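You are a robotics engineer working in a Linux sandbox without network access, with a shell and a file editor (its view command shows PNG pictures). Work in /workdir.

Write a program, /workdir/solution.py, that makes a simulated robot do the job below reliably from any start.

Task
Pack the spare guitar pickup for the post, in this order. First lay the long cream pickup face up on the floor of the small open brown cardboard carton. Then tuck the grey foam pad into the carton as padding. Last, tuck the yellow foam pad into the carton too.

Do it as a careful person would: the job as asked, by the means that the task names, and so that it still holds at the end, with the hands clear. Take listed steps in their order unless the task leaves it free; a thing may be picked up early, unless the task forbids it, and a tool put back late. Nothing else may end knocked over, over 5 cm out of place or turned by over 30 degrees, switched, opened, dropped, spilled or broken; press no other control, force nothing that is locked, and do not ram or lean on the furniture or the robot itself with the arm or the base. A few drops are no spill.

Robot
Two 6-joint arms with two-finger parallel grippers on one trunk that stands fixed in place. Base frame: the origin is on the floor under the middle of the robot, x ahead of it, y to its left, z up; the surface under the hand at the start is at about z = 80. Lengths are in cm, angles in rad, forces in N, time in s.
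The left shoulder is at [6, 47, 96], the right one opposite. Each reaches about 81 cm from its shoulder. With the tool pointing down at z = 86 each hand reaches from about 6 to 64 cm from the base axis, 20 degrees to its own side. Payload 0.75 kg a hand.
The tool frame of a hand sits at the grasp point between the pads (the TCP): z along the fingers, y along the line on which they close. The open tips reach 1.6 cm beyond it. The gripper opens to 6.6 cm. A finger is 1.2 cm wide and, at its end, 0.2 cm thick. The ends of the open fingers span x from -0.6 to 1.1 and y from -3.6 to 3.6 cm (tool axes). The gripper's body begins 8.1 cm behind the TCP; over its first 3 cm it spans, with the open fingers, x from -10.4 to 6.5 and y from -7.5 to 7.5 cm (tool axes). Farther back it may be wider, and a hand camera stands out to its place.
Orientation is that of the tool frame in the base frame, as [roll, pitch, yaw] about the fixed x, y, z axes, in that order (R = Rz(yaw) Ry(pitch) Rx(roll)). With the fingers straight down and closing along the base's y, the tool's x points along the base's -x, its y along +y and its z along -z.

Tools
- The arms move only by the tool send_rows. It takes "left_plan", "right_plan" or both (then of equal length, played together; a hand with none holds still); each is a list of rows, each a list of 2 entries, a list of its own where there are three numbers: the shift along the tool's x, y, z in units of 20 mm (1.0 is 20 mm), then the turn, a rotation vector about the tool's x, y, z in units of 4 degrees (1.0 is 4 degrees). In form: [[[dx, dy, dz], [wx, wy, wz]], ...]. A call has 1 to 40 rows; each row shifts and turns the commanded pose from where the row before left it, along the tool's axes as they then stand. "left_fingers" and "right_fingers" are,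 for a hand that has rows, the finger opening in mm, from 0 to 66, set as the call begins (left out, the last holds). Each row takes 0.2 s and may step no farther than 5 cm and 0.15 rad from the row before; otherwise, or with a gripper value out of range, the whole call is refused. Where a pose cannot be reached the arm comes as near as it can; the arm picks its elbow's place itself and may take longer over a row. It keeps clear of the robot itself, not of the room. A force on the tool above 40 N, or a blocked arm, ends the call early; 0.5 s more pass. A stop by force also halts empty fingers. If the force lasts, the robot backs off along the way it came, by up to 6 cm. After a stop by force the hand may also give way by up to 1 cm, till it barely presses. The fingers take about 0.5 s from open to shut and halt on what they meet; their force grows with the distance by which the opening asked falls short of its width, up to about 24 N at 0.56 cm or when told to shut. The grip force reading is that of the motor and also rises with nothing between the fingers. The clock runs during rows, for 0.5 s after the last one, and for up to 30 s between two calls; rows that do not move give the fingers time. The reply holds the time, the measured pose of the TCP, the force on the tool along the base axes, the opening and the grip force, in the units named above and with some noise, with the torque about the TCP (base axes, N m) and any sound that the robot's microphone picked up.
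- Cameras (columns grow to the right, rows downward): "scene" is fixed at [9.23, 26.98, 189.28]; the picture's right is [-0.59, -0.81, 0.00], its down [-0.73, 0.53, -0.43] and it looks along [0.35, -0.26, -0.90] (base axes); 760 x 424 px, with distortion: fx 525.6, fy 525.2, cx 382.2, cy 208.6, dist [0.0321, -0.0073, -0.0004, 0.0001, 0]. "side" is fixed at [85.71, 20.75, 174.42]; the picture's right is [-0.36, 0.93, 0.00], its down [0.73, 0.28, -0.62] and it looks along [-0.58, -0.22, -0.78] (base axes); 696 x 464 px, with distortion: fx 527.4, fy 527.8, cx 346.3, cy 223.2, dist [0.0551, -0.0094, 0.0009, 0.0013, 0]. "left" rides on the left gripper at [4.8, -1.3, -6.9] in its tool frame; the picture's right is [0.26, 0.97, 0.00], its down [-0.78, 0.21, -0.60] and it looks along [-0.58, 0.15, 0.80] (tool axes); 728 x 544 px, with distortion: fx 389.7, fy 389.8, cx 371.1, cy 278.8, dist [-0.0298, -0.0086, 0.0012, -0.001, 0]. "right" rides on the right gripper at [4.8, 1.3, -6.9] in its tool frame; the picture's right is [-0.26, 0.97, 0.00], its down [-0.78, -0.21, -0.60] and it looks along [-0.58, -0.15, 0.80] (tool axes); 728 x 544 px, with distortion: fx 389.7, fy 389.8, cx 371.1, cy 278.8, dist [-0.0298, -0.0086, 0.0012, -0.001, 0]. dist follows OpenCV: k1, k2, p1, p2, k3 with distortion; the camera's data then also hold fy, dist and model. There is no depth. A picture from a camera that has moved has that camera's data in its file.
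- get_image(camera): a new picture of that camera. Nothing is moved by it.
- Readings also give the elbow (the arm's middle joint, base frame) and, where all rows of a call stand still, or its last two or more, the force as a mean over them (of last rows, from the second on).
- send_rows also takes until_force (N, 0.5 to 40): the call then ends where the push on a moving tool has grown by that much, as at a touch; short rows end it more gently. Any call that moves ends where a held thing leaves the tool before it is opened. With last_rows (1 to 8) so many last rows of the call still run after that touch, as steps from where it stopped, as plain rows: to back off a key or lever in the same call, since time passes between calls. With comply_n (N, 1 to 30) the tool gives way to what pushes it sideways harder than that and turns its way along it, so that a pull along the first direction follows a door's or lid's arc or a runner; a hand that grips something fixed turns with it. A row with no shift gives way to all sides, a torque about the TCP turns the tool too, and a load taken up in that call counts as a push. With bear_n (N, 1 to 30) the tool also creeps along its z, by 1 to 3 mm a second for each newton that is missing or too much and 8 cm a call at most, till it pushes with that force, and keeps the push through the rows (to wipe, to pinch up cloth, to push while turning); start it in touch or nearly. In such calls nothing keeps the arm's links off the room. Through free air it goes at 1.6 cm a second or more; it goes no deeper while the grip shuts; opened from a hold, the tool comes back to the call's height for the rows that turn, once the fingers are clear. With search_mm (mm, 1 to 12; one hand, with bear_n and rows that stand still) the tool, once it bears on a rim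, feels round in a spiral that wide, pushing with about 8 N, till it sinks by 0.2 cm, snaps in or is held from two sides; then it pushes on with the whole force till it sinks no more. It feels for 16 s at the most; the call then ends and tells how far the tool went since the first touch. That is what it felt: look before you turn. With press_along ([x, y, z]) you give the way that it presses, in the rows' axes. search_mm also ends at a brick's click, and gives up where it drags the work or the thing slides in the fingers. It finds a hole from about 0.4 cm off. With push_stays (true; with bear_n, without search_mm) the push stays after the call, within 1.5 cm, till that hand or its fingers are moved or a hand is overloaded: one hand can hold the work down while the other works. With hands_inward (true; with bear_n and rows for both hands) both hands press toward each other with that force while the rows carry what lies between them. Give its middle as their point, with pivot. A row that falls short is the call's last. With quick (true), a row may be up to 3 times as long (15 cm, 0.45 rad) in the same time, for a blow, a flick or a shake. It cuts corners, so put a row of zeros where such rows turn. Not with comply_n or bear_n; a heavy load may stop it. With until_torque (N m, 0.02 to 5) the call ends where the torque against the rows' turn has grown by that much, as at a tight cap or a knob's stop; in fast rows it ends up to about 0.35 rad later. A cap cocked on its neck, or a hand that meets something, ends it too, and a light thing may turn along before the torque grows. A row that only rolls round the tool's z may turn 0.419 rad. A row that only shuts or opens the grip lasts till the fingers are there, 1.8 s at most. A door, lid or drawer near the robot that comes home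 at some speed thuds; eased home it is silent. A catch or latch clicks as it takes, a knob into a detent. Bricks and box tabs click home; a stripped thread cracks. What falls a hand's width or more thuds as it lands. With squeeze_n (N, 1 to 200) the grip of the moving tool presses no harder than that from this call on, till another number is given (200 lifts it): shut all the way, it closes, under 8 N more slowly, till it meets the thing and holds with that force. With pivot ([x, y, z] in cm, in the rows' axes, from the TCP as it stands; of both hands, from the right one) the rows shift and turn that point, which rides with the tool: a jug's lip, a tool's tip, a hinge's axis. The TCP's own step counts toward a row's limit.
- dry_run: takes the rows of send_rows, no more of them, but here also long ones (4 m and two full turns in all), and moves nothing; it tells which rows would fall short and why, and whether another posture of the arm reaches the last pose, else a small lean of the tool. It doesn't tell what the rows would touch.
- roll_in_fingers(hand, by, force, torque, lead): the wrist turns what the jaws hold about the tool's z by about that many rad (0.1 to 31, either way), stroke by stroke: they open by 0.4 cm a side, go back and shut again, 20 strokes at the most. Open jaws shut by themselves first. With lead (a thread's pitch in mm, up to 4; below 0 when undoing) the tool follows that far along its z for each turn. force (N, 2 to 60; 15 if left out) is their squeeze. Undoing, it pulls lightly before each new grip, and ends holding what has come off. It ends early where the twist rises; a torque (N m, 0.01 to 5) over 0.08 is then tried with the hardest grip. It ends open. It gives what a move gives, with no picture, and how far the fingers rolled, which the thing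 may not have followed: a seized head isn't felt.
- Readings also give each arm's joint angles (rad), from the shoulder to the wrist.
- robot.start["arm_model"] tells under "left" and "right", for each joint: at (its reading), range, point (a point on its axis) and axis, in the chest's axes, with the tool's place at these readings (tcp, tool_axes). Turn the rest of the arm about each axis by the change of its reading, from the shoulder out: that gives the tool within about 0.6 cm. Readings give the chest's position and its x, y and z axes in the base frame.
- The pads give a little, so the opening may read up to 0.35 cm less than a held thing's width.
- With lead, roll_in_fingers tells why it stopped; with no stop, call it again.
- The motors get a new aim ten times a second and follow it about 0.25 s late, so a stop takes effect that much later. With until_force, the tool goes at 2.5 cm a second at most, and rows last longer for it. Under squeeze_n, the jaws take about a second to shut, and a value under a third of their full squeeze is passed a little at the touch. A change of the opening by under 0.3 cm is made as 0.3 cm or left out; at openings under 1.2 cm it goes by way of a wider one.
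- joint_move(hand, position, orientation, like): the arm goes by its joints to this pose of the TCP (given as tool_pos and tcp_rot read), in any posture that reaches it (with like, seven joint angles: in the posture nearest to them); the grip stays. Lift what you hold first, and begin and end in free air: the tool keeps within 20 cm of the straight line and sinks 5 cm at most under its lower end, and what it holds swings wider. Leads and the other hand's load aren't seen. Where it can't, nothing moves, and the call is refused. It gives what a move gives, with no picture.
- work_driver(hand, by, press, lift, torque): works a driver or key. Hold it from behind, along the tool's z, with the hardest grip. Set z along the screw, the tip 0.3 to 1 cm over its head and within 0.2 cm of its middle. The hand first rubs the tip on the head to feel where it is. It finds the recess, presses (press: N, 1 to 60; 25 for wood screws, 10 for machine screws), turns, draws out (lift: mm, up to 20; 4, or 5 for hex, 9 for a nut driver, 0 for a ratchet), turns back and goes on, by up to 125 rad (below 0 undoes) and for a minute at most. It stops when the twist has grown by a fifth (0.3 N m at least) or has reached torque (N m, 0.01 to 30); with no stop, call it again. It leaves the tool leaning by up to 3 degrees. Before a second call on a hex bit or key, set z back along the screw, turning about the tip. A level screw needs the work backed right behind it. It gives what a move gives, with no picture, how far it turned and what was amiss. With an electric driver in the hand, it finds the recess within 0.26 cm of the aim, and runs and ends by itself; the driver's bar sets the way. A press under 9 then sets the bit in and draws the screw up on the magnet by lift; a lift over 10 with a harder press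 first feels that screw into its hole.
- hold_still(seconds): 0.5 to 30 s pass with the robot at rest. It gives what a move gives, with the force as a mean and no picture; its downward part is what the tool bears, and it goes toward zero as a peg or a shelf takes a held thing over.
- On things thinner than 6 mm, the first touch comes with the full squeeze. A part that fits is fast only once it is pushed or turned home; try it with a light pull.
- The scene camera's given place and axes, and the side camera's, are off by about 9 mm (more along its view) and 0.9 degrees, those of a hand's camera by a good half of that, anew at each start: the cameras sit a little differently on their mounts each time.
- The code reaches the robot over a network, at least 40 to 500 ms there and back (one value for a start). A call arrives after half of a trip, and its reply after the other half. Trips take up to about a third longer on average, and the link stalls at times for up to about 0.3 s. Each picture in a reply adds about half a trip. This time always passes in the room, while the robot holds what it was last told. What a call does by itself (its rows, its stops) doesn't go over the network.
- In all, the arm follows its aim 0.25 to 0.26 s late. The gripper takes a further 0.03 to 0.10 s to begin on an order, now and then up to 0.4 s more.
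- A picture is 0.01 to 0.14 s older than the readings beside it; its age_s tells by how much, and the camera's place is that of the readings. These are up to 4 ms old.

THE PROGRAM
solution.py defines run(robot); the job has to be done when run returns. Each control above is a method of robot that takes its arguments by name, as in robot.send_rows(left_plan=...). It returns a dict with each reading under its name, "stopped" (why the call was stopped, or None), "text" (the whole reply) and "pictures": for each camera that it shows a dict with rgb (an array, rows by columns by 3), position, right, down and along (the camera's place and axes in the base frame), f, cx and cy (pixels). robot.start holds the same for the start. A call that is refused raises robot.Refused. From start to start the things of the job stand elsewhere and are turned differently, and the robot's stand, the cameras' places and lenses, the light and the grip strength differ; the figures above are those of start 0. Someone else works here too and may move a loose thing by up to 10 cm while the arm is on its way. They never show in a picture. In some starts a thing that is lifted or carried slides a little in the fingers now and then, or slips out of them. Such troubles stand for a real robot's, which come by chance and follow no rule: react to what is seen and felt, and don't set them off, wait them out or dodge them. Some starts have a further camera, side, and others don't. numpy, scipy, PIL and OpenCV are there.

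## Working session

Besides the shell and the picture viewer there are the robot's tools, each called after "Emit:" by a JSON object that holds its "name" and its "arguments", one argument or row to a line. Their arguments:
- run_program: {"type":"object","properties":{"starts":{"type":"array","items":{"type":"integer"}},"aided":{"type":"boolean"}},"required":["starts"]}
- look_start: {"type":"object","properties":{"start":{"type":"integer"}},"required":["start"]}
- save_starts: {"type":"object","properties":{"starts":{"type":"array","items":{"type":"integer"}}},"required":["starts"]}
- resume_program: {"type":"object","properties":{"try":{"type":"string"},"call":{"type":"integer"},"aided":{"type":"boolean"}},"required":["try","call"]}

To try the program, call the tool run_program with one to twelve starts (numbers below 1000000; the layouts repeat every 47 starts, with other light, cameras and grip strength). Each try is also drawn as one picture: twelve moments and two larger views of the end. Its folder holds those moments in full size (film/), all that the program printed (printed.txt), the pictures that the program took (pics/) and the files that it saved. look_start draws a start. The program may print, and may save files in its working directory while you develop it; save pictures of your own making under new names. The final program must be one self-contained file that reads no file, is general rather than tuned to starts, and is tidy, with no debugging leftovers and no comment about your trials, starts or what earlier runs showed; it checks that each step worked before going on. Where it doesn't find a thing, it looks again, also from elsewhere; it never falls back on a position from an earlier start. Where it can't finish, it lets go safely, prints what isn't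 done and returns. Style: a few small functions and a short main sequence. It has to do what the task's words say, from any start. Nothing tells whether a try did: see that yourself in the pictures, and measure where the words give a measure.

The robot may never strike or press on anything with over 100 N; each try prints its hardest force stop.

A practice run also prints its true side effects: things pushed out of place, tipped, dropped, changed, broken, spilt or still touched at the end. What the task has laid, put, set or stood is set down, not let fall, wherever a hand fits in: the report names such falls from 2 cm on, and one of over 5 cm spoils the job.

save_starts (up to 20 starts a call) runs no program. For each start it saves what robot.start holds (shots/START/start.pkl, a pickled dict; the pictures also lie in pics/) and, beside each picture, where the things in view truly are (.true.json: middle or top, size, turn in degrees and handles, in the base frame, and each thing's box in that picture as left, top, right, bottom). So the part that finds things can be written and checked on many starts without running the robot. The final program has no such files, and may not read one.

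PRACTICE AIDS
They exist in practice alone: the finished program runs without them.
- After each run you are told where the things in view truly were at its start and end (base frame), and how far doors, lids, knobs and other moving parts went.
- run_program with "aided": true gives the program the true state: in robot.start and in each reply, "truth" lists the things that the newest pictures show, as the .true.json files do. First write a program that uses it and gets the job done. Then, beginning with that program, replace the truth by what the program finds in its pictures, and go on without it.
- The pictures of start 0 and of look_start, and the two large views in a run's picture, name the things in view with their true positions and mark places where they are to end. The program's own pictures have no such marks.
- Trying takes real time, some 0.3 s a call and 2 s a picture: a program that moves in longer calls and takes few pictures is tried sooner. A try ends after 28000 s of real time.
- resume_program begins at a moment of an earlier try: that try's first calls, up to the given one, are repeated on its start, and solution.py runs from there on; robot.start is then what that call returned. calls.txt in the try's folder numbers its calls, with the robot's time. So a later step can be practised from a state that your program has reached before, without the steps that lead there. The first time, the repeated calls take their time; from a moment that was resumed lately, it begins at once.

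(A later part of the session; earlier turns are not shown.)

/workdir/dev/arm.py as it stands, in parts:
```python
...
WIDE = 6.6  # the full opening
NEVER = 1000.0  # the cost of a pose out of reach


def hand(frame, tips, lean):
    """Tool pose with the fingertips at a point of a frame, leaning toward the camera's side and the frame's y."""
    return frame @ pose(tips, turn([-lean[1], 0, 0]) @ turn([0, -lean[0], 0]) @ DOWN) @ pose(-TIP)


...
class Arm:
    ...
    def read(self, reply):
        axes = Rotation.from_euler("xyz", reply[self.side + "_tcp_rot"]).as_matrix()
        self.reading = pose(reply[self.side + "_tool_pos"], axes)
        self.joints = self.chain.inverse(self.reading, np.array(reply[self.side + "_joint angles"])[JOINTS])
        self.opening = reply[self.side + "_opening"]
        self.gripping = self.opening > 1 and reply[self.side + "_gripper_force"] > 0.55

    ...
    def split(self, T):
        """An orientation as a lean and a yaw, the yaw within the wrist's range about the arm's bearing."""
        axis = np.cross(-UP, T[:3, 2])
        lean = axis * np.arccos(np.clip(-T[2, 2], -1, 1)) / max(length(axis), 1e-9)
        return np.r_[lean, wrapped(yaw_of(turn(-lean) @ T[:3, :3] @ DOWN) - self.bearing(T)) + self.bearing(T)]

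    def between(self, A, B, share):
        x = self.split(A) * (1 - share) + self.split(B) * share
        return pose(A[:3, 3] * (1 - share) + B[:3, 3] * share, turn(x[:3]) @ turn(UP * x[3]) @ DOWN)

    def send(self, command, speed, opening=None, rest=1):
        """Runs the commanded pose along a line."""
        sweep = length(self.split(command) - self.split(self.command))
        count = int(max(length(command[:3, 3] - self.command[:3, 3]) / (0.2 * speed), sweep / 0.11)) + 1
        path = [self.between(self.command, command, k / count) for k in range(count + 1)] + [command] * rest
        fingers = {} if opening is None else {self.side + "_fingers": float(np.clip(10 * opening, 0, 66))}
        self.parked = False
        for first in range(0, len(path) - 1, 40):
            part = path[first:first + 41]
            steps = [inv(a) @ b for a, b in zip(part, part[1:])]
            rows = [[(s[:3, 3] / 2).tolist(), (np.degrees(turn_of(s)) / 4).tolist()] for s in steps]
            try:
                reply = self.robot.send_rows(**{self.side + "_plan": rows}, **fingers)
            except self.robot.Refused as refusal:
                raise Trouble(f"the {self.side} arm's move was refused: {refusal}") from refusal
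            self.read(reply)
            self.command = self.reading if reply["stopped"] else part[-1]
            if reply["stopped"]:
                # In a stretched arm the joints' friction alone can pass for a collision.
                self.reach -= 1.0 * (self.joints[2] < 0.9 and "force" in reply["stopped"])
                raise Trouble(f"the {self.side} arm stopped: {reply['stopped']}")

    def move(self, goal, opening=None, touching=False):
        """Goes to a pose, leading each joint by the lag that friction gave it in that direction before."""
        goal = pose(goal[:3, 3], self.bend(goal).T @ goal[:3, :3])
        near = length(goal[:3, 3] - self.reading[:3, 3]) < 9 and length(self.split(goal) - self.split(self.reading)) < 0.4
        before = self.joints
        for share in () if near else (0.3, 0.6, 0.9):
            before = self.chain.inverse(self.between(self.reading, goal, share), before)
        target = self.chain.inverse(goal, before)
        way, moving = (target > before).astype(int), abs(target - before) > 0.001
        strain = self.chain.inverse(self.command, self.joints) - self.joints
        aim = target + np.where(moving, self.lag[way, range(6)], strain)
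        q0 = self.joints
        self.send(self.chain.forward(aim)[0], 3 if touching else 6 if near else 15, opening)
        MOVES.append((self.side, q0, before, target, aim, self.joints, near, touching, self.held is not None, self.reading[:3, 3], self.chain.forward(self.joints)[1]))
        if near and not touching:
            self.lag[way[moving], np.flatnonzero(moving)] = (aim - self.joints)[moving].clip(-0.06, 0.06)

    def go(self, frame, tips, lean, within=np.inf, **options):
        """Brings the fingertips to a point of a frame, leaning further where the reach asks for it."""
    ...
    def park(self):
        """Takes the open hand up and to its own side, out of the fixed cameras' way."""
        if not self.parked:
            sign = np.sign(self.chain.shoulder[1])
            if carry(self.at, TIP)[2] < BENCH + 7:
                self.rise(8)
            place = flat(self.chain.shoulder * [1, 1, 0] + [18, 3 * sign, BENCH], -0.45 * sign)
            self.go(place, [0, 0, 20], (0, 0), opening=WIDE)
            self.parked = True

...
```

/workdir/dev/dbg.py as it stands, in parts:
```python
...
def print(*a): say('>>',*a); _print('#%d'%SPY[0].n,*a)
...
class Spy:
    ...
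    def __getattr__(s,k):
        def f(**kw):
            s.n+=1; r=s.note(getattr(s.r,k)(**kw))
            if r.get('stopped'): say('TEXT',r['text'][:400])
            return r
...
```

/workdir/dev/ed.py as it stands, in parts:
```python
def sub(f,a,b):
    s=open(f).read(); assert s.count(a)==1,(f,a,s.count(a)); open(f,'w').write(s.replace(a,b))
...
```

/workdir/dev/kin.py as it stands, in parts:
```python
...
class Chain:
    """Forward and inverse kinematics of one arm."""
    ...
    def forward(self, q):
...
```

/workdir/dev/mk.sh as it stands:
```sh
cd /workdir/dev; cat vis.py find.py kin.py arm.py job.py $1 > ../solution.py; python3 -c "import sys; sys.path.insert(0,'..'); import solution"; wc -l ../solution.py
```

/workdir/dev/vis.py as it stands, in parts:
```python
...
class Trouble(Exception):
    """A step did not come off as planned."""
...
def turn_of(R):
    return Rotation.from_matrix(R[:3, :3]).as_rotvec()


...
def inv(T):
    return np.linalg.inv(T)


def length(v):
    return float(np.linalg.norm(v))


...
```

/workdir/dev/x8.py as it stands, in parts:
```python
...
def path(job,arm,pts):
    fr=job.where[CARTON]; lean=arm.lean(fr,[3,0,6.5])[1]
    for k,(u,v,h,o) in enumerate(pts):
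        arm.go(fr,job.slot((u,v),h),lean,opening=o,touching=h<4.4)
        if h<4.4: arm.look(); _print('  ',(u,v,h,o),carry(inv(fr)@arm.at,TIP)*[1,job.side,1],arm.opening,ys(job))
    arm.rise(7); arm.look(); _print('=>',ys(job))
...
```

```bash
cd /workdir/dev; mkdir -p old/v13; cp vis.py find.py kin.py arm.py job.py dbg.py old/v13/; python3 - <<'E'
from ed import *
sub('arm.py','''    def send(self, command, speed, opening=None, rest=1):
''','''    def order(self, control, command, **arguments):
        """Calls a control that takes the commanded pose to a new one, and checks that the hand has followed."""
        self.parked = False
        try:
            reply = control(**arguments)
        except self.robot.Refused as refusal:
            raise Trouble(f"the {self.side} arm's move was refused: {refusal}") from refusal
        self.read(reply)
        halt = reply["stopped"] or "out of reach" in reply["text"] and "it cannot go any further"
        self.command = self.reading if halt else command
        if halt:
            # In a stretched arm the joints' friction alone can pass for a collision.
            self.reach -= 1.0 * (STRAIGHT < self.joints[2] < 0.9)
            raise Trouble(f"the {self.side} arm stopped: {halt}")
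        if length(self.reading[:3, 3] - command[:3, 3]) > 4.5:
            raise Trouble(f"the {self.side} hand is held back")

    def send(self, command, speed, opening=None, rest=1):
''')
between('arm.py','''        self.parked = False
        for first in range''','''    def move(self''','''        for first in range(0, len(path) - 1, 40):
            part = path[first:first + 41]
            steps = [inv(a) @ b for a, b in zip(part, part[1:])]
            rows = [[(s[:3, 3] / 2).tolist(), (np.degrees(turn_of(s)) / 4).tolist()] for s in steps]
            self.order(self.robot.send_rows, part[-1], **{self.side + "_plan": rows}, **fingers)

    def fold(self, goal):
        """Goes to a pose by the joints, since a nearly straight arm cannot follow a line."""
        angles = Rotation.from_matrix(goal[:3, :3]).as_euler("xyz").tolist()
        self.order(self.robot.joint_move, goal, hand=self.side, position=goal[:3, 3].tolist(), orientation=angles, like=FOLDED)

''')
sub('arm.py','''            self.go(place, [0, 0, 20], (0, 0), opening=WIDE)
''','''            if self.joints[2] < STRAIGHT:
                self.fold(hand(place, [0, 0, 20], (0, 0)))
            self.go(place, [0, 0, 20], (0, 0), opening=WIDE)
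''')
sub('arm.py','''NEVER = 1000.0  # the cost of a pose out of reach
''','''NEVER = 1000.0  # the cost of a pose out of reach
STRAIGHT = 0.55  # the elbow's angle under which an arm counts as straight
FOLDED = [0.0, -0.5, 0.0, 2.2, 0.0, 1.5, 0.0]  # the joint readings of an arm that is drawn in
''')
sub('dbg.py',"if r.get('stopped'): say","if r.get('stopped') or 'out of reach' in r['text']: say")
E
sed -n '/def order/,/def move/p' arm.py; python3 - <<'E'
import pickle,numpy as np,glob
# largest distance between command and reading in earlier runs
import sys; sys.path.insert(0,'/workdir/dev')
src=''.join(open('/workdir/dev/'+f).read() for f in ('vis.py','find.py','kin.py'))
exec(src)
s=pickle.load(open('/workdir/shots/0/start.pkl','rb'))
ch={k:Chain(s,k) for k in ('left','right')}
D=[]
for f in sorted(glob.glob('/workdir/runs/0[23]*/moves.pkl')):
    if '85' in f: continue
    for m in pickle.load(open(f,'rb')):
        D.append((round(length(ch[m[0]].forward(m[4])[0][:3,3]-ch[m[0]].forward(m[5])[0][:3,3]),2),m[7],f.split('/')[3]))
print(sorted(D)[-12:])
E
```

```text
    def order(self, control, command, **arguments):
        """Calls a control that takes the commanded pose to a new one, and checks that the hand has followed."""
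        self.parked = False
        try:
            reply = control(**arguments)
        except self.robot.Refused as refusal:
            raise Trouble(f"the {self.side} arm's move was refused: {refusal}") from refusal
        self.read(reply)
        halt = reply["stopped"] or "out of reach" in reply["text"] and "it cannot go any further"
        self.command = self.reading if halt else command
        if halt:
            # In a stretched arm the joints' friction alone can pass for a collision.
            self.reach -= 1.0 * (STRAIGHT < self.joints[2] < 0.9)
            raise Trouble(f"the {self.side} arm stopped: {halt}")
        if length(self.reading[:3, 3] - command[:3, 3]) > 4.5:
            raise Trouble(f"the {self.side} hand is held back")

    def send(self, command, speed, opening=None, rest=1):
        """Runs the commanded pose along a line."""
        sweep = length(self.split(command) - self.split(self.command))
        count = int(max(length(command[:3, 3] - self.command[:3, 3]) / (0.2 * speed), sweep / 0.11)) + 1
        path = [self.between(self.command, command, k / count) for k in range(count + 1)] + [command] * rest
        fingers = {} if opening is None else {self.side + "_fingers": float(np.clip(10 * opening, 0, 66))}
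        for first in range(0, len(path) - 1, 40):
            part = path[first:first + 41]
            steps = [inv(a) @ b for a, b in zip(part, part[1:])]
            rows = [[(s[:3, 3] / 2).tolist(), (np.degrees(turn_of(s)) / 4).tolist()] for s in steps]
            self.order(self.robot.send_rows, part[-1], **{self.side + "_plan": rows}, **fingers)

    def fold(self, goal):
        """Goes to a pose by the joints, since a nearly straight arm cannot follow a line."""
        angles = Rotation.from_matrix(goal[:3, :3]).as_euler("xyz").tolist()
        self.order(self.robot.joint_move, goal, hand=self.side, position=goal[:3, 3].tolist(), orientation=angles, like=FOLDED)

    def move(self, goal, opening=None, touching=False):
[(3.16, True, '023_start11'), (3.17, False, '027_start63'), (3.21, False, '025_start11'), (3.21, False, '035_start38'), (3.24, False, '022_start2'), (3.26, False, '025_start11'), (3.26, False, '027_start63'), (3.31, False, '027_start63'), (3.4, False, '027_start63'), (3.68, False, '025_start13'), (4.29, False, '025_start13'), (4.31, False, '025_start13')]
```

```bash
cd /workdir/dev; sed -i 's/command\[:3, 3\]) > 4.5:/command[:3, 3]) > 6:/' arm.py; python3 - <<'E'
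import pickle,numpy as np,glob
np.set_printoptions(precision=2,suppress=True,linewidth=200)
src=''.join(open('/workdir/dev/'+f).read() for f in ('vis.py','find.py','kin.py'))
exec(src)
s=pickle.load(open('/workdir/shots/0/start.pkl','rb'))
ch={k:Chain(s,k) for k in ('left','right')}
out=[]
for f in sorted(glob.glob('/workdir/runs/02[67]*/moves.pkl')):
    for m in pickle.load(open(f,'rb')):
        if m[5][2]<0.9:
            sg=1 if m[0]=='left' else -1
            q1=np.array([-0.155*sg*-1*-1,-0.576,2.24,0,1.477,-0.605*sg]); q1[0]=0.155*sg
            z=np.array([ch[m[0]].forward(m[5]+(q1-m[5])*t)[0][2,3] for t in np.linspace(0,1,21)])
            out.append((round(z.min()-z[0],2),round(z[0],1)))
print(len(out),sorted(out)[:5])
E
```

```text
380 [(np.float64(0.0), np.float64(82.1)), (np.float64(0.0), np.float64(82.2)), (np.float64(0.0), np.float64(82.3)), (np.float64(0.0), np.float64(82.3)), (np.float64(0.0), np.float64(82.3))]
```

Emit:
{"name": "save_starts", "arguments": {
  "starts": [100,101,102,103,104,105,106,107,108,109,110,111,112,113,114,115,116,117,118,119]
}}

```text
shots/100: start.pkl, pics/000_scene.true.json, pics/000_right.true.json, pics/000_left.true.json, pics/000_side.true.json
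shots/101: start.pkl, pics/000_scene.true.json, pics/000_right.true.json, pics/000_left.true.json, pics/000_side.true.json
shots/102: start.pkl, pics/000_scene.true.json, pics/000_right.true.json, pics/000_left.true.json, pics/000_side.true.json
shots/103: start.pkl, pics/000_scene.true.json, pics/000_right.true.json, pics/000_left.true.json, pics/000_side.true.json
shots/104: start.pkl, pics/000_scene.true.json, pics/000_right.true.json, pics/000_left.true.json, pics/000_side.true.json
shots/105: start.pkl, pics/000_scene.true.json, pics/000_right.true.json, pics/000_left.true.json, pics/000_side.true.json
shots/106: start.pkl, pics/000_scene.true.json, pics/000_right.true.json, pics/000_left.true.json, pics/000_side.true.json
shots/107: start.pkl, pics/000_scene.true.json, pics/000_right.true.json, pics/000_left.true.json, pics/000_side.true.json
shots/108: start.pkl, pics/000_scene.true.json, pics/000_right.true.json, pics/000_left.true.json, pics/000_side.true.json
shots/109: start.pkl, pics/000_scene.true.json, pics/000_right.true.json, pics/000_left.true.json, pics/000_side.true.json
shots/110: start.pkl, pics/000_scene.true.json, pics/000_right.true.json, pics/000_left.true.json, pics/000_side.true.json
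shots/111: start.pkl, pics/000_scene.true.json, pics/000_right.true.json, pics/000_left.true.json, pics/000_side.true.json
shots/112: start.pkl, pics/000_scene.true.json, pics/000_right.true.json, pics/000_left.true.json, pics/000_side.true.json
shots/113: start.pkl, pics/000_scene.true.json, pics/000_right.true.json, pics/000_left.true.json, pics/000_side.true.json
shots/114: start.pkl, pics/000_scene.true.json, pics/000_right.true.json, pics/000_left.true.json, pics/000_side.true.json
shots/115: start.pkl, pics/000_scene.true.json, pics/000_right.true.json, pics/000_left.true.json, pics/000_side.true.json
shots/116: start.pkl, pics/000_scene.true.json, pics/000_right.true.json, pics/000_left.true.json, pics/000_side.true.json
shots/117: start.pkl, pics/000_scene.true.json, pics/000_right.true.json, pics/000_left.true.json, pics/000_side.true.json
shots/118: start.pkl, pics/000_scene.true.json, pics/000_right.true.json, pics/000_left.true.json, pics/000_side.true.json
shots/119: start.pkl, pics/000_scene.true.json, pics/000_right.true.json, pics/000_left.true.json, pics/000_side.true.json
```

```bash
cd /workdir; python3 - <<'E'
import pickle,numpy as np,glob
np.set_printoptions(precision=1,suppress=True,linewidth=200)
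for k in range(100,120):
    s=pickle.load(open(f'shots/{k}/start.pkl','rb'))
    print(k,k%47,'L',np.array(s['left_tool_pos']),s['left_joint angles'][3],'R',np.array(s['right_tool_pos']),s['right_joint angles'][3], list(s['pictures']), s['chest position'])
E
cd dev; sh mk.sh "dbg.py x9.py"; cat s2.py x9.py
```

```text
100 6 L [ 33.5  25.  105.3] 1.616 R [ 28.4  -6.3 107. ] 0.981 ['scene', 'right', 'left', 'side'] [-0.01, -0.0, 96.0]
101 7 L [ 30.1  18.7 110.9] 1.326 R [ 34.1  -9.6 102.1] 1.152 ['scene', 'right', 'left', 'side'] [-0.01, 0.0, 96.0]
102 8 L [ 28.3   6.2 104.8] 1.068 R [ 31.1 -17.  106.1] 1.424 ['scene', 'right', 'left', 'side'] [0.01, -0.01, 95.99]
103 9 L [ 32.9  13.2 102.2] 1.353 R [ 33.6 -11.3 104.4] 1.176 ['scene', 'right', 'left', 'side'] [0.0, 0.0, 95.99]
104 10 L [ 39.5  47.  103.6] 1.73 R [ 34.8 -48.  111.3] 1.63 ['scene', 'right', 'left', 'side'] [-0.0, -0.01, 96.01]
105 11 L [ 28.9  -1.8 102. ] 0.456 R [ 31.3 -32.1 113.8] 1.513 ['scene', 'right', 'left', 'side'] [-0.01, -0.03, 95.98]
106 12 L [ 28.9  -1.9 101.9] 0.421 R [ 39.8 -38.8 110.4] 1.45 ['scene', 'right', 'left', 'side'] [0.01, -0.0, 96.0]
107 13 L [ 28.7   4.7 104.6] 0.972 R [ 30.6 -17.9 107.4] 1.422 ['scene', 'right', 'left', 'side'] [0.01, 0.02, 96.01]
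108 14 L [ 34.8  29.7 110.5] 1.489 R [ 27.9  -7.7 108.6] 1.004 ['scene', 'right', 'left', 'side'] [0.01, -0.01, 96.0]
109 15 L [ 34.7   6.9 102.1] 0.976 R [ 34.4 -23.8 108.3] 1.452 ['scene', 'right', 'left', 'side'] [0.01, -0.01, 95.99]
110 16 L [ 28.8   3.8 106.8] 0.785 R [ 29.3 -19.9 110.4] 1.414 ['scene', 'right', 'left', 'side'] [0.01, -0.0, 96.01]
111 17 L [ 34.2   9.  102. ] 1.119 R [ 31.3 -16.6 107.2] 1.368 ['scene', 'right', 'left', 'side'] [0.01, 0.0, 96.0]
112 18 L [ 35.3   3.5 102. ] 0.682 R [ 30.4 -18.1 108.2] 1.405 ['scene', 'right', 'left', 'side'] [-0.01, 0.0, 96.01]
113 19 L [ 39.6  47.  106.6] 1.634 R [ 31.8 -39.  107. ] 1.841 ['scene', 'right', 'left', 'side'] [-0.0, 0.01, 96.01]
114 20 L [ 28.9  20.5 114.7] 1.253 R [ 28.5  -5.3 106.9] 0.909 ['scene', 'right', 'left', 'side'] [-0.01, 0.01, 96.0]
115 21 L [ 28.4   5.8 108. ] 0.888 R [ 29.1 -20.2 110.5] 1.421 ['scene', 'right', 'left', 'side'] [-0.01, 0.01, 96.01]
116 22 L [ 33.5  25.1 107.8] 1.531 R [ 35.   -5.3 102.1] 0.857 ['scene', 'right', 'left', 'side'] [-0.0, -0.01, 96.01]
117 23 L [ 35.2   3.9 102. ] 0.723 R [ 32.3 -26.6 112.8] 1.412 ['scene', 'right', 'left', 'side'] [-0.0, 0.0, 95.99]
118 24 L [ 32.9  12.9 102.2] 1.344 R [ 32.5 -14.  102.2] 1.398 ['scene', 'right', 'left', 'side'] [0.01, -0.0, 96.0]
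119 25 L [ 27.2  10.1 106.1] 1.255 R [ 30.8 -17.6 105.7] 1.463 ['scene', 'right', 'left', 'side'] [-0.02, 0.01, 96.01]
1197 ../solution.py
import glob,re,sys,os
for d in sorted(g for p in sys.argv[1:] for g in glob.glob(f'/workdir/runs/{p}*')):
    T=open(d+'/log.txt').read(); T=T[T.rindex('put_in yellow'):]
    m=re.search(r'pic o.*grey \[ *(\S+).*yell \[(.*?)\] z(\S+)',T)
    print(os.path.basename(d),re.findall(r'sight grey pad \[ *(\S+).* (e\S+)',T),m and m.groups(),re.findall(r'STEP look Y.*?top (\S+)',T))

def ys(job):
    C=aligned(tpose(CARTON),job.where[CARTON]); t=TRUTH[NM[YELLOW.name]]; c=carry(inv(C),t['corners'])*[1,job.side,1]
    n=np.cross(c[2]-c[0],c[3]-c[1]); n=n/length(n)*np.sign(n[2]); e=sorted([length(c[1]-c[0]),length(c[2]-c[1])])
    return 'Y %s top %.1f n %s %.1fx%.1f G%s'%(carry(inv(C),t['centre'])*[1,job.side,1],t['top_z']-80,np.degrees(np.arcsin(n[:2])).round(),*e,carry(inv(C),TRUTH[NM[GREY.name]]['centre'])[:1])
WATCH=[False]; STEPS=False
_go=Arm.go
def _g(self,frame,tips,lean,*a,**k):
    _go(self,frame,tips,lean,*a,**k)
    if WATCH[0]:
        job=JOB[0]; self.look(); C=aligned(tpose(CARTON),job.where[CARTON])
        say('STEP',carry(inv(job.where[CARTON])@self.at,TIP)*[1,job.side,1],'lean',np.round(lean,2),'o',self.opening,ys(job))
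Arm.go=_g
_pi=Job.put_in
def _p(self,shape,pitch):
    WATCH[0]=STEPS and shape is YELLOW
    try: _pi(self,shape,pitch)
    finally: WATCH[0]=False
Job.put_in=_p
_ly=Job.lying
def _y(self,view,shape):
    f=_ly(self,view,shape)
    if shape is YELLOW: say('STEP look',ys(self),'|',fs(f),f and self.settled(view,shape,f,.3))
    return f
Job.lying=_y
```

Emit:
{"name": "run_program", "arguments": {
  "starts": [85,105,106,112,117,114],
  "aided": true
}}

```text
start 85: the program ran to its end; ended at 202 s after 152 calls; force stops 0; side effects: none; picture: runs/040_start85/film.png
truly, at the start (base frame, cm): cream spare pickup middle [34.5, 0.4, 80.7], turned -85.0 degrees; screw box top [33.5, 20.4, 80.4], turned -23.0 degrees; grey foam cleaning pad middle [39.5, 40.0, 81.4]; open screw carton middle [33.5, 20.4, 81.8], turned -23.0 degrees; yellow foam wax applicator middle [46.2, 8.9, 81.4]; nine volt battery middle [31.5, 29.9, 80.8], turned -90.0 degrees; third tuning peg middle [59.8, 31.7, 83.3], turned to 0.0 degrees (shut 0.0, open 360.0); white index card middle [58.0, -14.0, 80.0], turned -90.0 degrees; second tuning peg middle [59.9, 35.1, 83.3], turned to 0.0 degrees (shut 0.0, open 360.0); first tuning peg middle [59.9, 38.5, 83.3], turned to 0.0 degrees (shut 0.0, open 360.0); third string post middle [62.9, 31.7, 85.7], turned to 0.0 degrees (shut 0.0, open 360.0); second string post middle [62.9, 35.1, 85.7], turned to 0.0 degrees (shut 0.0, open 360.0); first string post middle [62.9, 38.5, 85.7], turned to 0.0 degrees (shut 0.0, open 360.0)
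truly, at the end (base frame, cm): cream spare pickup middle [33.0, 22.4, 81.1], turned -25.0 degrees; screw box top [33.1, 19.9, 80.4], turned -25.0 degrees; grey foam cleaning pad middle [30.6, 19.9, 81.8]; open screw carton middle [33.1, 19.9, 81.8], turned -25.0 degrees; yellow foam wax applicator middle [35.3, 17.9, 81.9]; nine volt battery middle [31.5, 29.9, 80.8], turned -90.0 degrees; ink pad lid middle [53.5, -56.5, 81.4], turned to -0.0 degrees (shut 0.0, open 115.0); rubber stamp middle [55.0, -46.0, 83.9], turned -90.0 degrees; black ink pad middle [53.7, -56.5, 80.6], turned -90.0 degrees; first tuning peg middle [59.9, 38.5, 83.3], turned to 0.0 degrees (shut 0.0, open 360.0); second tuning peg middle [59.9, 35.1, 83.3], turned to 0.0 degrees (shut 0.0, open 360.0); first string post middle [62.9, 38.5, 85.7], turned to 0.0 degrees (shut 0.0, open 360.0); third tuning peg middle [59.8, 31.7, 83.3], turned to 0.0 degrees (shut 0.0, open 360.0)
truly, parts that move: third tuning peg turns from 0 (shut) to 360 (open) degrees: 0 at the start, 0 to 0 on the way, 0 at the end; second tuning peg turns from 0 (shut) to 360 (open) degrees: 0 at the start, 0 to 0 on the way, 0 at the end; first tuning peg turns from 0 (shut) to 360 (open) degrees: 0 at the start, 0 to 0 on the way, 0 at the end; third string post turns from 0 (shut) to 360 (open) degrees: 0 at the start, 0 to 0 on the way, 0 at the end; second string post turns from 0 (shut) to 360 (open) degrees: 0 at the start, 0 to 0 on the way, 0 at the end; first string post turns from 0 (shut) to 360 (open) degrees: 0 at the start, 0 to 0 on the way, 0 at the end; ink pad lid turns from 0 (shut) to 115 (open) degrees: -0 at the start, -0 to -0 on the way, -0 at the end; sixth string post turns from 0 (shut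) to 360 (open) degrees: -0 at the start, -0 to -0 on the way, -0 at the end
#87 Trying again: the left arm stopped: stopped in row 2 (left hand): the held thing left the tool; the commanded pose is now the measured one
#106 Trying again: the left arm stopped: stopped in row 2 (left hand): the held thing left the tool; the commanded pose is now the measured one
end t202 left TRUTH carton [33.1 19.9] -25 z81.8 | pick [-1.15  2.22] z81.1 yaw-0 top81.9 0 | grey [-2.27 -1.06] z81.8 yaw-1 top83.2  | yell [ 2.84 -0.88] z81.9 yaw1 top83.3

start 105: the program ran to its end; ended at 528 s after 263 calls; force stops 0; side effects: spare pickup tipped; picture: runs/040_start105/film.png
truly, at the start (base frame, cm): cream spare pickup middle [34.3, -38.8, 80.7], turned 117.0 degrees; screw box top [48.2, -10.4, 80.4], turned -62.0 degrees; grey foam cleaning pad middle [36.7, 0.6, 81.4]; open screw carton middle [48.2, -10.4, 81.8], turned -62.0 degrees; yellow foam wax applicator middle [44.1, -40.4, 81.4]; nine volt battery middle [31.5, -9.9, 80.8], turned -90.0 degrees; red test probe middle [64.5, 0.0, 80.6], turned -90.0 degrees; white index card middle [58.0, -24.0, 80.0], turned -90.0 degrees; black test probe middle [64.5, 8.0, 80.6], turned -90.0 degrees; third tuning peg middle [59.8, 21.7, 83.3], turned to 0.0 degrees (shut 0.0, open 360.0); third string post middle [62.9, 21.7, 85.7], turned to 0.0 degrees (shut 0.0, open 360.0)
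truly, at the end (base frame, cm): cream spare pickup middle [29.6, -40.7, 80.7], turned 110.0 degrees; screw box top [48.2, -10.4, 80.4], turned -62.0 degrees; grey foam cleaning pad middle [36.7, 0.6, 81.4]; open screw carton middle [48.2, -10.4, 81.8], turned -62.0 degrees; yellow foam wax applicator middle [44.1, -40.4, 81.4]; rubber stamp middle [55.0, -56.0, 83.9], turned -90.0 degrees; ink pad lid middle [53.5, -66.5, 81.4], turned to -0.0 degrees (shut 0.0, open 115.0); black ink pad middle [53.7, -66.5, 80.6], turned -90.0 degrees
truly, parts that move: third tuning peg turns from 0 (shut) to 360 (open) degrees: 0 at the start, 0 to 0 on the way, 0 at the end; third string post turns from 0 (shut) to 360 (open) degrees: 0 at the start, 0 to 0 on the way, 0 at the end; ink pad lid turns from 0 (shut) to 115 (open) degrees: -0 at the start, -0 to -0 on the way, -0 at the end; control plate tone knob turns from 0 (shut) to 300 (open) degrees: 0 at the start, 0 to 0 on the way, 0 at the end; control plate volume knob turns from 0 (shut) to 300 (open) degrees: 0 at the start, 0 to 0 on the way, 0 at the end; second tuning peg turns from 0 (shut) to 360 (open) degrees: 0 at the start, 0 to 0 on the way, 0 at the end; second string post turns from 0 (shut) to 360 (open) degrees: 0 at the start, 0 to 0 on the way, 0 at the end; fifth string post turns from 0 (shut) to 360 (open) degrees: -0 at the start, -0 to -0 on the way, -0 at the end
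#18 Trying again: the right arm stopped: stopped in row 7 (right hand): the held thing left the tool; the commanded pose is now the measured one
#23 Trying again: the pickup is not where it was
#34 Trying again: the pickup is not where it was
#59 Trying again: the pickup is not where it was
#70 Trying again: the pickup is not where it was
#81 Trying again: the pickup is not where it was
#92 Trying again: the pickup is not where it was
#103 Trying again: the pickup is not where it was
#132 Trying again: the pickup is not where it was
#159 Trying again: the pickup is nowhere to be seen
#185 Trying again: the pickup is nowhere to be seen
#211 Trying again: the pickup is nowhere to be seen
#237 Trying again: the pickup is nowhere to be seen
#263 Trying again: the pickup is nowhere to be seen
#263 Not done, still to go into the carton: pickup, grey pad, yellow pad
end t528 right TRUTH carton [ 48.2 -10.4] 118 z81.8

start 106: the program ran to its end; ended at 158 s after 116 calls; force stops 0; side effects: none; picture: runs/040_start106/film.png
truly, at the start (base frame, cm): cream spare pickup middle [29.4, -23.4, 80.7], turned 0.0 degrees; screw box top [40.9, -11.6, 80.4], turned 70.0 degrees; grey foam cleaning pad middle [35.4, 4.3, 81.4]; open screw carton middle [40.9, -11.6, 81.8], turned 70.0 degrees; yellow foam wax applicator middle [32.5, -33.7, 81.4]; nine volt battery middle [31.5, -7.1, 80.8], turned -90.0 degrees; rubber stamp middle [55.0, -46.0, 83.9], turned -90.0 degrees; ink pad lid middle [53.5, -56.5, 81.4], turned to -0.0 degrees (shut 0.0, open 115.0); black ink pad middle [53.7, -56.5, 80.6], turned -90.0 degrees; white index card middle [58.0, -14.0, 80.0], turned -90.0 degrees; maple finish sample middle [62.0, -28.0, 80.6], turned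 -86.0 degrees; red test probe middle [64.5, 10.0, 80.6], turned -90.0 degrees; open wax tin middle [71.0, -45.0, 81.0], turned -105.0 degrees
truly, at the end (base frame, cm): cream spare pickup middle [38.7, -11.9, 81.1], turned 69.0 degrees; screw box top [41.2, -11.7, 80.4], turned 69.0 degrees; grey foam cleaning pad middle [41.3, -14.0, 81.8]; open screw carton middle [41.2, -11.7, 81.8], turned 69.0 degrees; yellow foam wax applicator middle [43.1, -8.9, 81.9]; ink pad lid middle [53.5, -56.5, 81.4], turned to -0.0 degrees (shut 0.0, open 115.0); rubber stamp middle [55.0, -46.0, 83.9], turned -90.0 degrees; black ink pad middle [53.7, -56.5, 80.6], turned -90.0 degrees; first tuning peg middle [59.9, 38.5, 83.3], turned to 0.0 degrees (shut 0.0, open 360.0); second tuning peg middle [59.9, 35.1, 83.3], turned to 0.0 degrees (shut 0.0, open 360.0); third tuning peg middle [59.8, 31.7, 83.3], turned to 0.0 degrees (shut 0.0, open 360.0)
truly, parts that move: ink pad lid turns from 0 (shut) to 115 (open) degrees: -0 at the start, -0 to -0 on the way, -0 at the end; first tuning peg turns from 0 (shut) to 360 (open) degrees: 0 at the start, 0 to 0 on the way, 0 at the end; second tuning peg turns from 0 (shut) to 360 (open) degrees: 0 at the start, 0 to 0 on the way, 0 at the end; third tuning peg turns from 0 (shut) to 360 (open) degrees: 0 at the start, 0 to 0 on the way, 0 at the end; control plate tone knob turns from 0 (shut) to 300 (open) degrees: 0 at the start, 0 to 0 on the way, 0 at the end; control plate volume knob turns from 0 (shut) to 300 (open) degrees: 0 at the start, 0 to 0 on the way, 0 at the end; sixth string post turns from 0 (shut) to 360 (open) degrees: -0 at the start, -0 to -0 on the way, -0 at the end
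end t158 right TRUTH carton [ 41.2 -11.7] 69 z81.8 | pick [-1.08  2.26] z81.1 yaw-0 top81.9 0 | grey [-2.11 -0.92] z81.8 yaw-1 top83.2  | yell [ 3.29 -0.77] z81.9 yaw-1 top83.3

start 112: the program ran to its end; ended at 193 s after 138 calls; force stops 0; side effects: none; picture: runs/040_start112/film.png
truly, at the start (base frame, cm): cream spare pickup middle [26.7, -17.9, 80.7], turned -170.0 degrees; screw box top [44.2, -8.8, 80.4], turned -59.0 degrees; grey foam cleaning pad middle [37.9, 19.7, 81.4]; open screw carton middle [44.2, -8.8, 81.8], turned -59.0 degrees; yellow foam wax applicator middle [31.6, -25.1, 81.4]; nine volt battery middle [31.5, 2.5, 80.8], turned -90.0 degrees; red test probe middle [64.5, 5.0, 80.6], turned -90.0 degrees; black test probe middle [64.5, 13.0, 80.6], turned -90.0 degrees; third tuning peg middle [59.8, 26.7, 83.3], turned to 0.0 degrees (shut 0.0, open 360.0); white index card middle [58.0, -19.0, 80.0], turned -90.0 degrees; third string post middle [62.9, 26.7, 85.7], turned to 0.0 degrees (shut 0.0, open 360.0); second tuning peg middle [59.8, 30.1, 83.3], turned to 0.0 degrees (shut 0.0, open 360.0); sixth string post middle [67.1, 26.7, 85.7], turned to -0.0 degrees (shut 0.0, open 360.0); first tuning peg middle [59.8, 33.5, 83.3], turned to 0.0 degrees (shut 0.0, open 360.0); fifth string post middle [67.1, 30.1, 85.7], turned to -0.0 degrees (shut 0.0, open 360.0); maple finish sample middle [62.0, -33.0, 80.6], turned -86.0 degrees
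truly, at the end (base frame, cm): cream spare pickup middle [41.9, -11.5, 81.1], turned -58.0 degrees; screw box top [43.4, -9.6, 80.4], turned -58.0 degrees; grey foam cleaning pad middle [45.3, -11.0, 81.8]; open screw carton middle [43.4, -9.6, 81.8], turned -58.0 degrees; yellow foam wax applicator middle [42.4, -6.5, 81.9]; rubber stamp middle [55.0, -51.0, 83.9], turned -90.0 degrees; ink pad lid middle [53.5, -61.5, 81.4], turned to -0.0 degrees (shut 0.0, open 115.0); black ink pad middle [53.7, -61.5, 80.6], turned -90.0 degrees; first tuning peg middle [59.8, 33.5, 83.3], turned to 0.0 degrees (shut 0.0, open 360.0)
truly, parts that move: third tuning peg turns from 0 (shut) to 360 (open) degrees: 0 at the start, 0 to 0 on the way, 0 at the end; third string post turns from 0 (shut) to 360 (open) degrees: 0 at the start, 0 to 0 on the way, 0 at the end; second tuning peg turns from 0 (shut) to 360 (open) degrees: 0 at the start, 0 to 0 on the way, 0 at the end; sixth string post turns from 0 (shut) to 360 (open) degrees: -0 at the start, -0 to -0 on the way, -0 at the end; first tuning peg turns from 0 (shut) to 360 (open) degrees: 0 at the start, 0 to 0 on the way, 0 at the end; fifth string post turns from 0 (shut) to 360 (open) degrees: -0 at the start, -0 to -0 on the way, -0 at the end; ink pad lid turns from 0 (shut) to 115 (open) degrees: -0 at the start, -0 to -0 on the way, -0 at the end; control plate tone knob turns from 0 (shut) to 300 (open) degrees: 0 at the start, 0 to 0 on the way, 0 at the end
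end t193 right TRUTH carton [43.4 -9.6] 122 z81.8 | pick [-0.82  2.28] z81.1 yaw-0 top81.9 0 | grey [-2.19 -0.87] z81.8 yaw0 top83.2  | yell [ 3.16 -0.79] z81.9 yaw2 top83.4

start 117: the program ran to its end; ended at 272 s after 184 calls; force stops 0; side effects: none; picture: runs/040_start117/film.png
truly, at the start (base frame, cm): cream spare pickup middle [38.1, -8.6, 80.7], turned -138.0 degrees; screw box top [50.6, -10.1, 80.4], turned -147.0 degrees; grey foam cleaning pad middle [43.4, 12.3, 81.4]; open screw carton middle [50.6, -10.1, 81.8], turned -147.0 degrees; yellow foam wax applicator middle [47.3, -31.0, 81.4]; nine volt battery middle [36.5, -1.1, 80.8], turned -90.0 degrees; white index card middle [63.0, -14.0, 80.0], turned -90.0 degrees; red test probe middle [69.5, 10.0, 80.6], turned -90.0 degrees; black test probe middle [69.5, 18.0, 80.6], turned -90.0 degrees; third tuning peg middle [64.8, 31.7, 83.3], turned to 0.0 degrees (shut 0.0, open 360.0)
truly, at the end (base frame, cm): cream spare pickup middle [50.7, -13.1, 81.1], turned -149.0 degrees; screw box top [50.5, -10.6, 80.4], turned -149.0 degrees; grey foam cleaning pad middle [48.3, -11.0, 81.8]; open screw carton middle [50.5, -10.6, 81.8], turned -149.0 degrees; yellow foam wax applicator middle [52.7, -8.3, 81.9]; ink pad lid middle [58.5, -56.5, 81.4], turned to -0.0 degrees (shut 0.0, open 115.0); black ink pad middle [58.7, -56.5, 80.6], turned -90.0 degrees; rubber stamp middle [60.0, -46.0, 83.9], turned -90.0 degrees
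truly, parts that move: third tuning peg turns from 0 (shut) to 360 (open) degrees: 0 at the start, 0 to 0 on the way, 0 at the end; ink pad lid turns from 0 (shut) to 115 (open) degrees: -0 at the start, -0 to -0 on the way, -0 at the end; control plate tone knob turns from 0 (shut) to 300 (open) degrees: 0 at the start, 0 to 0 on the way, 0 at the end; control plate volume knob turns from 0 (shut) to 300 (open) degrees: 0 at the start, 0 to 0 on the way, 0 at the end; second tuning peg turns from 0 (shut) to 360 (open) degrees: 0 at the start, 0 to 0 on the way, 0 at the end; first tuning peg turns from 0 (shut) to 360 (open) degrees: 0 at the start, 0 to 0 on the way, 0 at the end; sixth string post turns from 0 (shut) to 360 (open) degrees: -0 at the start, -0 to -0 on the way, -0 at the end; third string post turns from 0 (shut) to 360 (open) degrees: 0 at the start, 0 to 0 on the way, 0 at the end
#19 Trying again: the right arm stopped: stopped in row 3 (right hand): the held thing left the tool; the commanded pose is now the measured one
#24 Trying again: the pickup is not where it was
end t272 right TRUTH carton [ 50.5 -10.6] 31 z81.8 | pick [-1.12  2.25] z81.1 yaw-0 top81.9 0 | grey [-2.09 -0.79] z81.8 yaw0 top83.2  | yell [ 3.07 -0.84] z81.9 yaw-3 top83.4

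start 114: the program ran to its end; ended at 319 s after 178 calls; force stops 0; side effects: none; picture: runs/040_start114/film.png
truly, at the start (base frame, cm): cream spare pickup middle [26.9, 1.8, 80.7], turned -173.0 degrees; screw box top [47.5, -1.8, 80.4], turned -134.0 degrees; grey foam cleaning pad middle [45.1, 38.9, 81.4]; open screw carton middle [47.5, -1.8, 81.8], turned -134.0 degrees; yellow foam wax applicator middle [32.6, -11.0, 81.4]; nine volt battery middle [31.5, 19.4, 80.8], turned -90.0 degrees; white index card middle [58.0, -19.0, 80.0], turned -90.0 degrees; third tuning peg middle [59.8, 26.7, 83.3], turned to 0.0 degrees (shut 0.0, open 360.0); third string post middle [62.9, 26.7, 85.7], turned to 0.0 degrees (shut 0.0, open 360.0); second tuning peg middle [59.8, 30.1, 83.3], turned to 0.0 degrees (shut 0.0, open 360.0)
truly, at the end (base frame, cm): cream spare pickup middle [48.8, 6.2, 81.1], turned -130.0 degrees; screw box top [51.3, 5.6, 80.4], turned -130.0 degrees; grey foam cleaning pad middle [50.9, 3.3, 81.8]; open screw carton middle [51.3, 5.6, 81.8], turned -130.0 degrees; yellow foam wax applicator middle [53.9, 7.5, 81.8]; rubber stamp middle [55.0, -51.0, 83.9], turned -90.0 degrees; ink pad lid middle [53.5, -61.5, 81.4], turned to -0.0 degrees (shut 0.0, open 115.0); nine volt battery middle [31.5, 19.4, 80.8], turned -90.0 degrees; black ink pad middle [53.7, -61.5, 80.6], turned -90.0 degrees; first tuning peg middle [59.8, 33.5, 83.3], turned to 0.0 degrees (shut 0.0, open 360.0)
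truly, parts that move: third tuning peg turns from 0 (shut) to 360 (open) degrees: 0 at the start, 0 to 0 on the way, 0 at the end; third string post turns from 0 (shut) to 360 (open) degrees: 0 at the start, 0 to 0 on the way, 0 at the end; second tuning peg turns from 0 (shut) to 360 (open) degrees: 0 at the start, 0 to 0 on the way, 0 at the end; first tuning peg turns from 0 (shut) to 360 (open) degrees: 0 at the start, 0 to 0 on the way, 0 at the end; sixth string post turns from 0 (shut) to 360 (open) degrees: -0 at the start, -0 to -0 on the way, -0 at the end; control plate tone knob turns from 0 (shut) to 300 (open) degrees: 0 at the start, 0 to 0 on the way, 0 at the end; second string post turns from 0 (shut) to 360 (open) degrees: 0 at the start, 0 to 0 on the way, 0 at the end; first string post turns from 0 (shut) to 360 (open) degrees: 0 at the start, 0 to 0 on the way, 0 at the end
#24 Trying again: the carton is not where it was
end t319 left TRUTH carton [51.3  5.6] 50 z81.8 | pick [-1.15  2.3 ] z81.1 yaw-0 top81.9 0 | grey [-2.02 -1.17] z81.8 yaw3 top83.2  | yell [ 3.13 -0.77] z81.8 yaw7 top83.2
```

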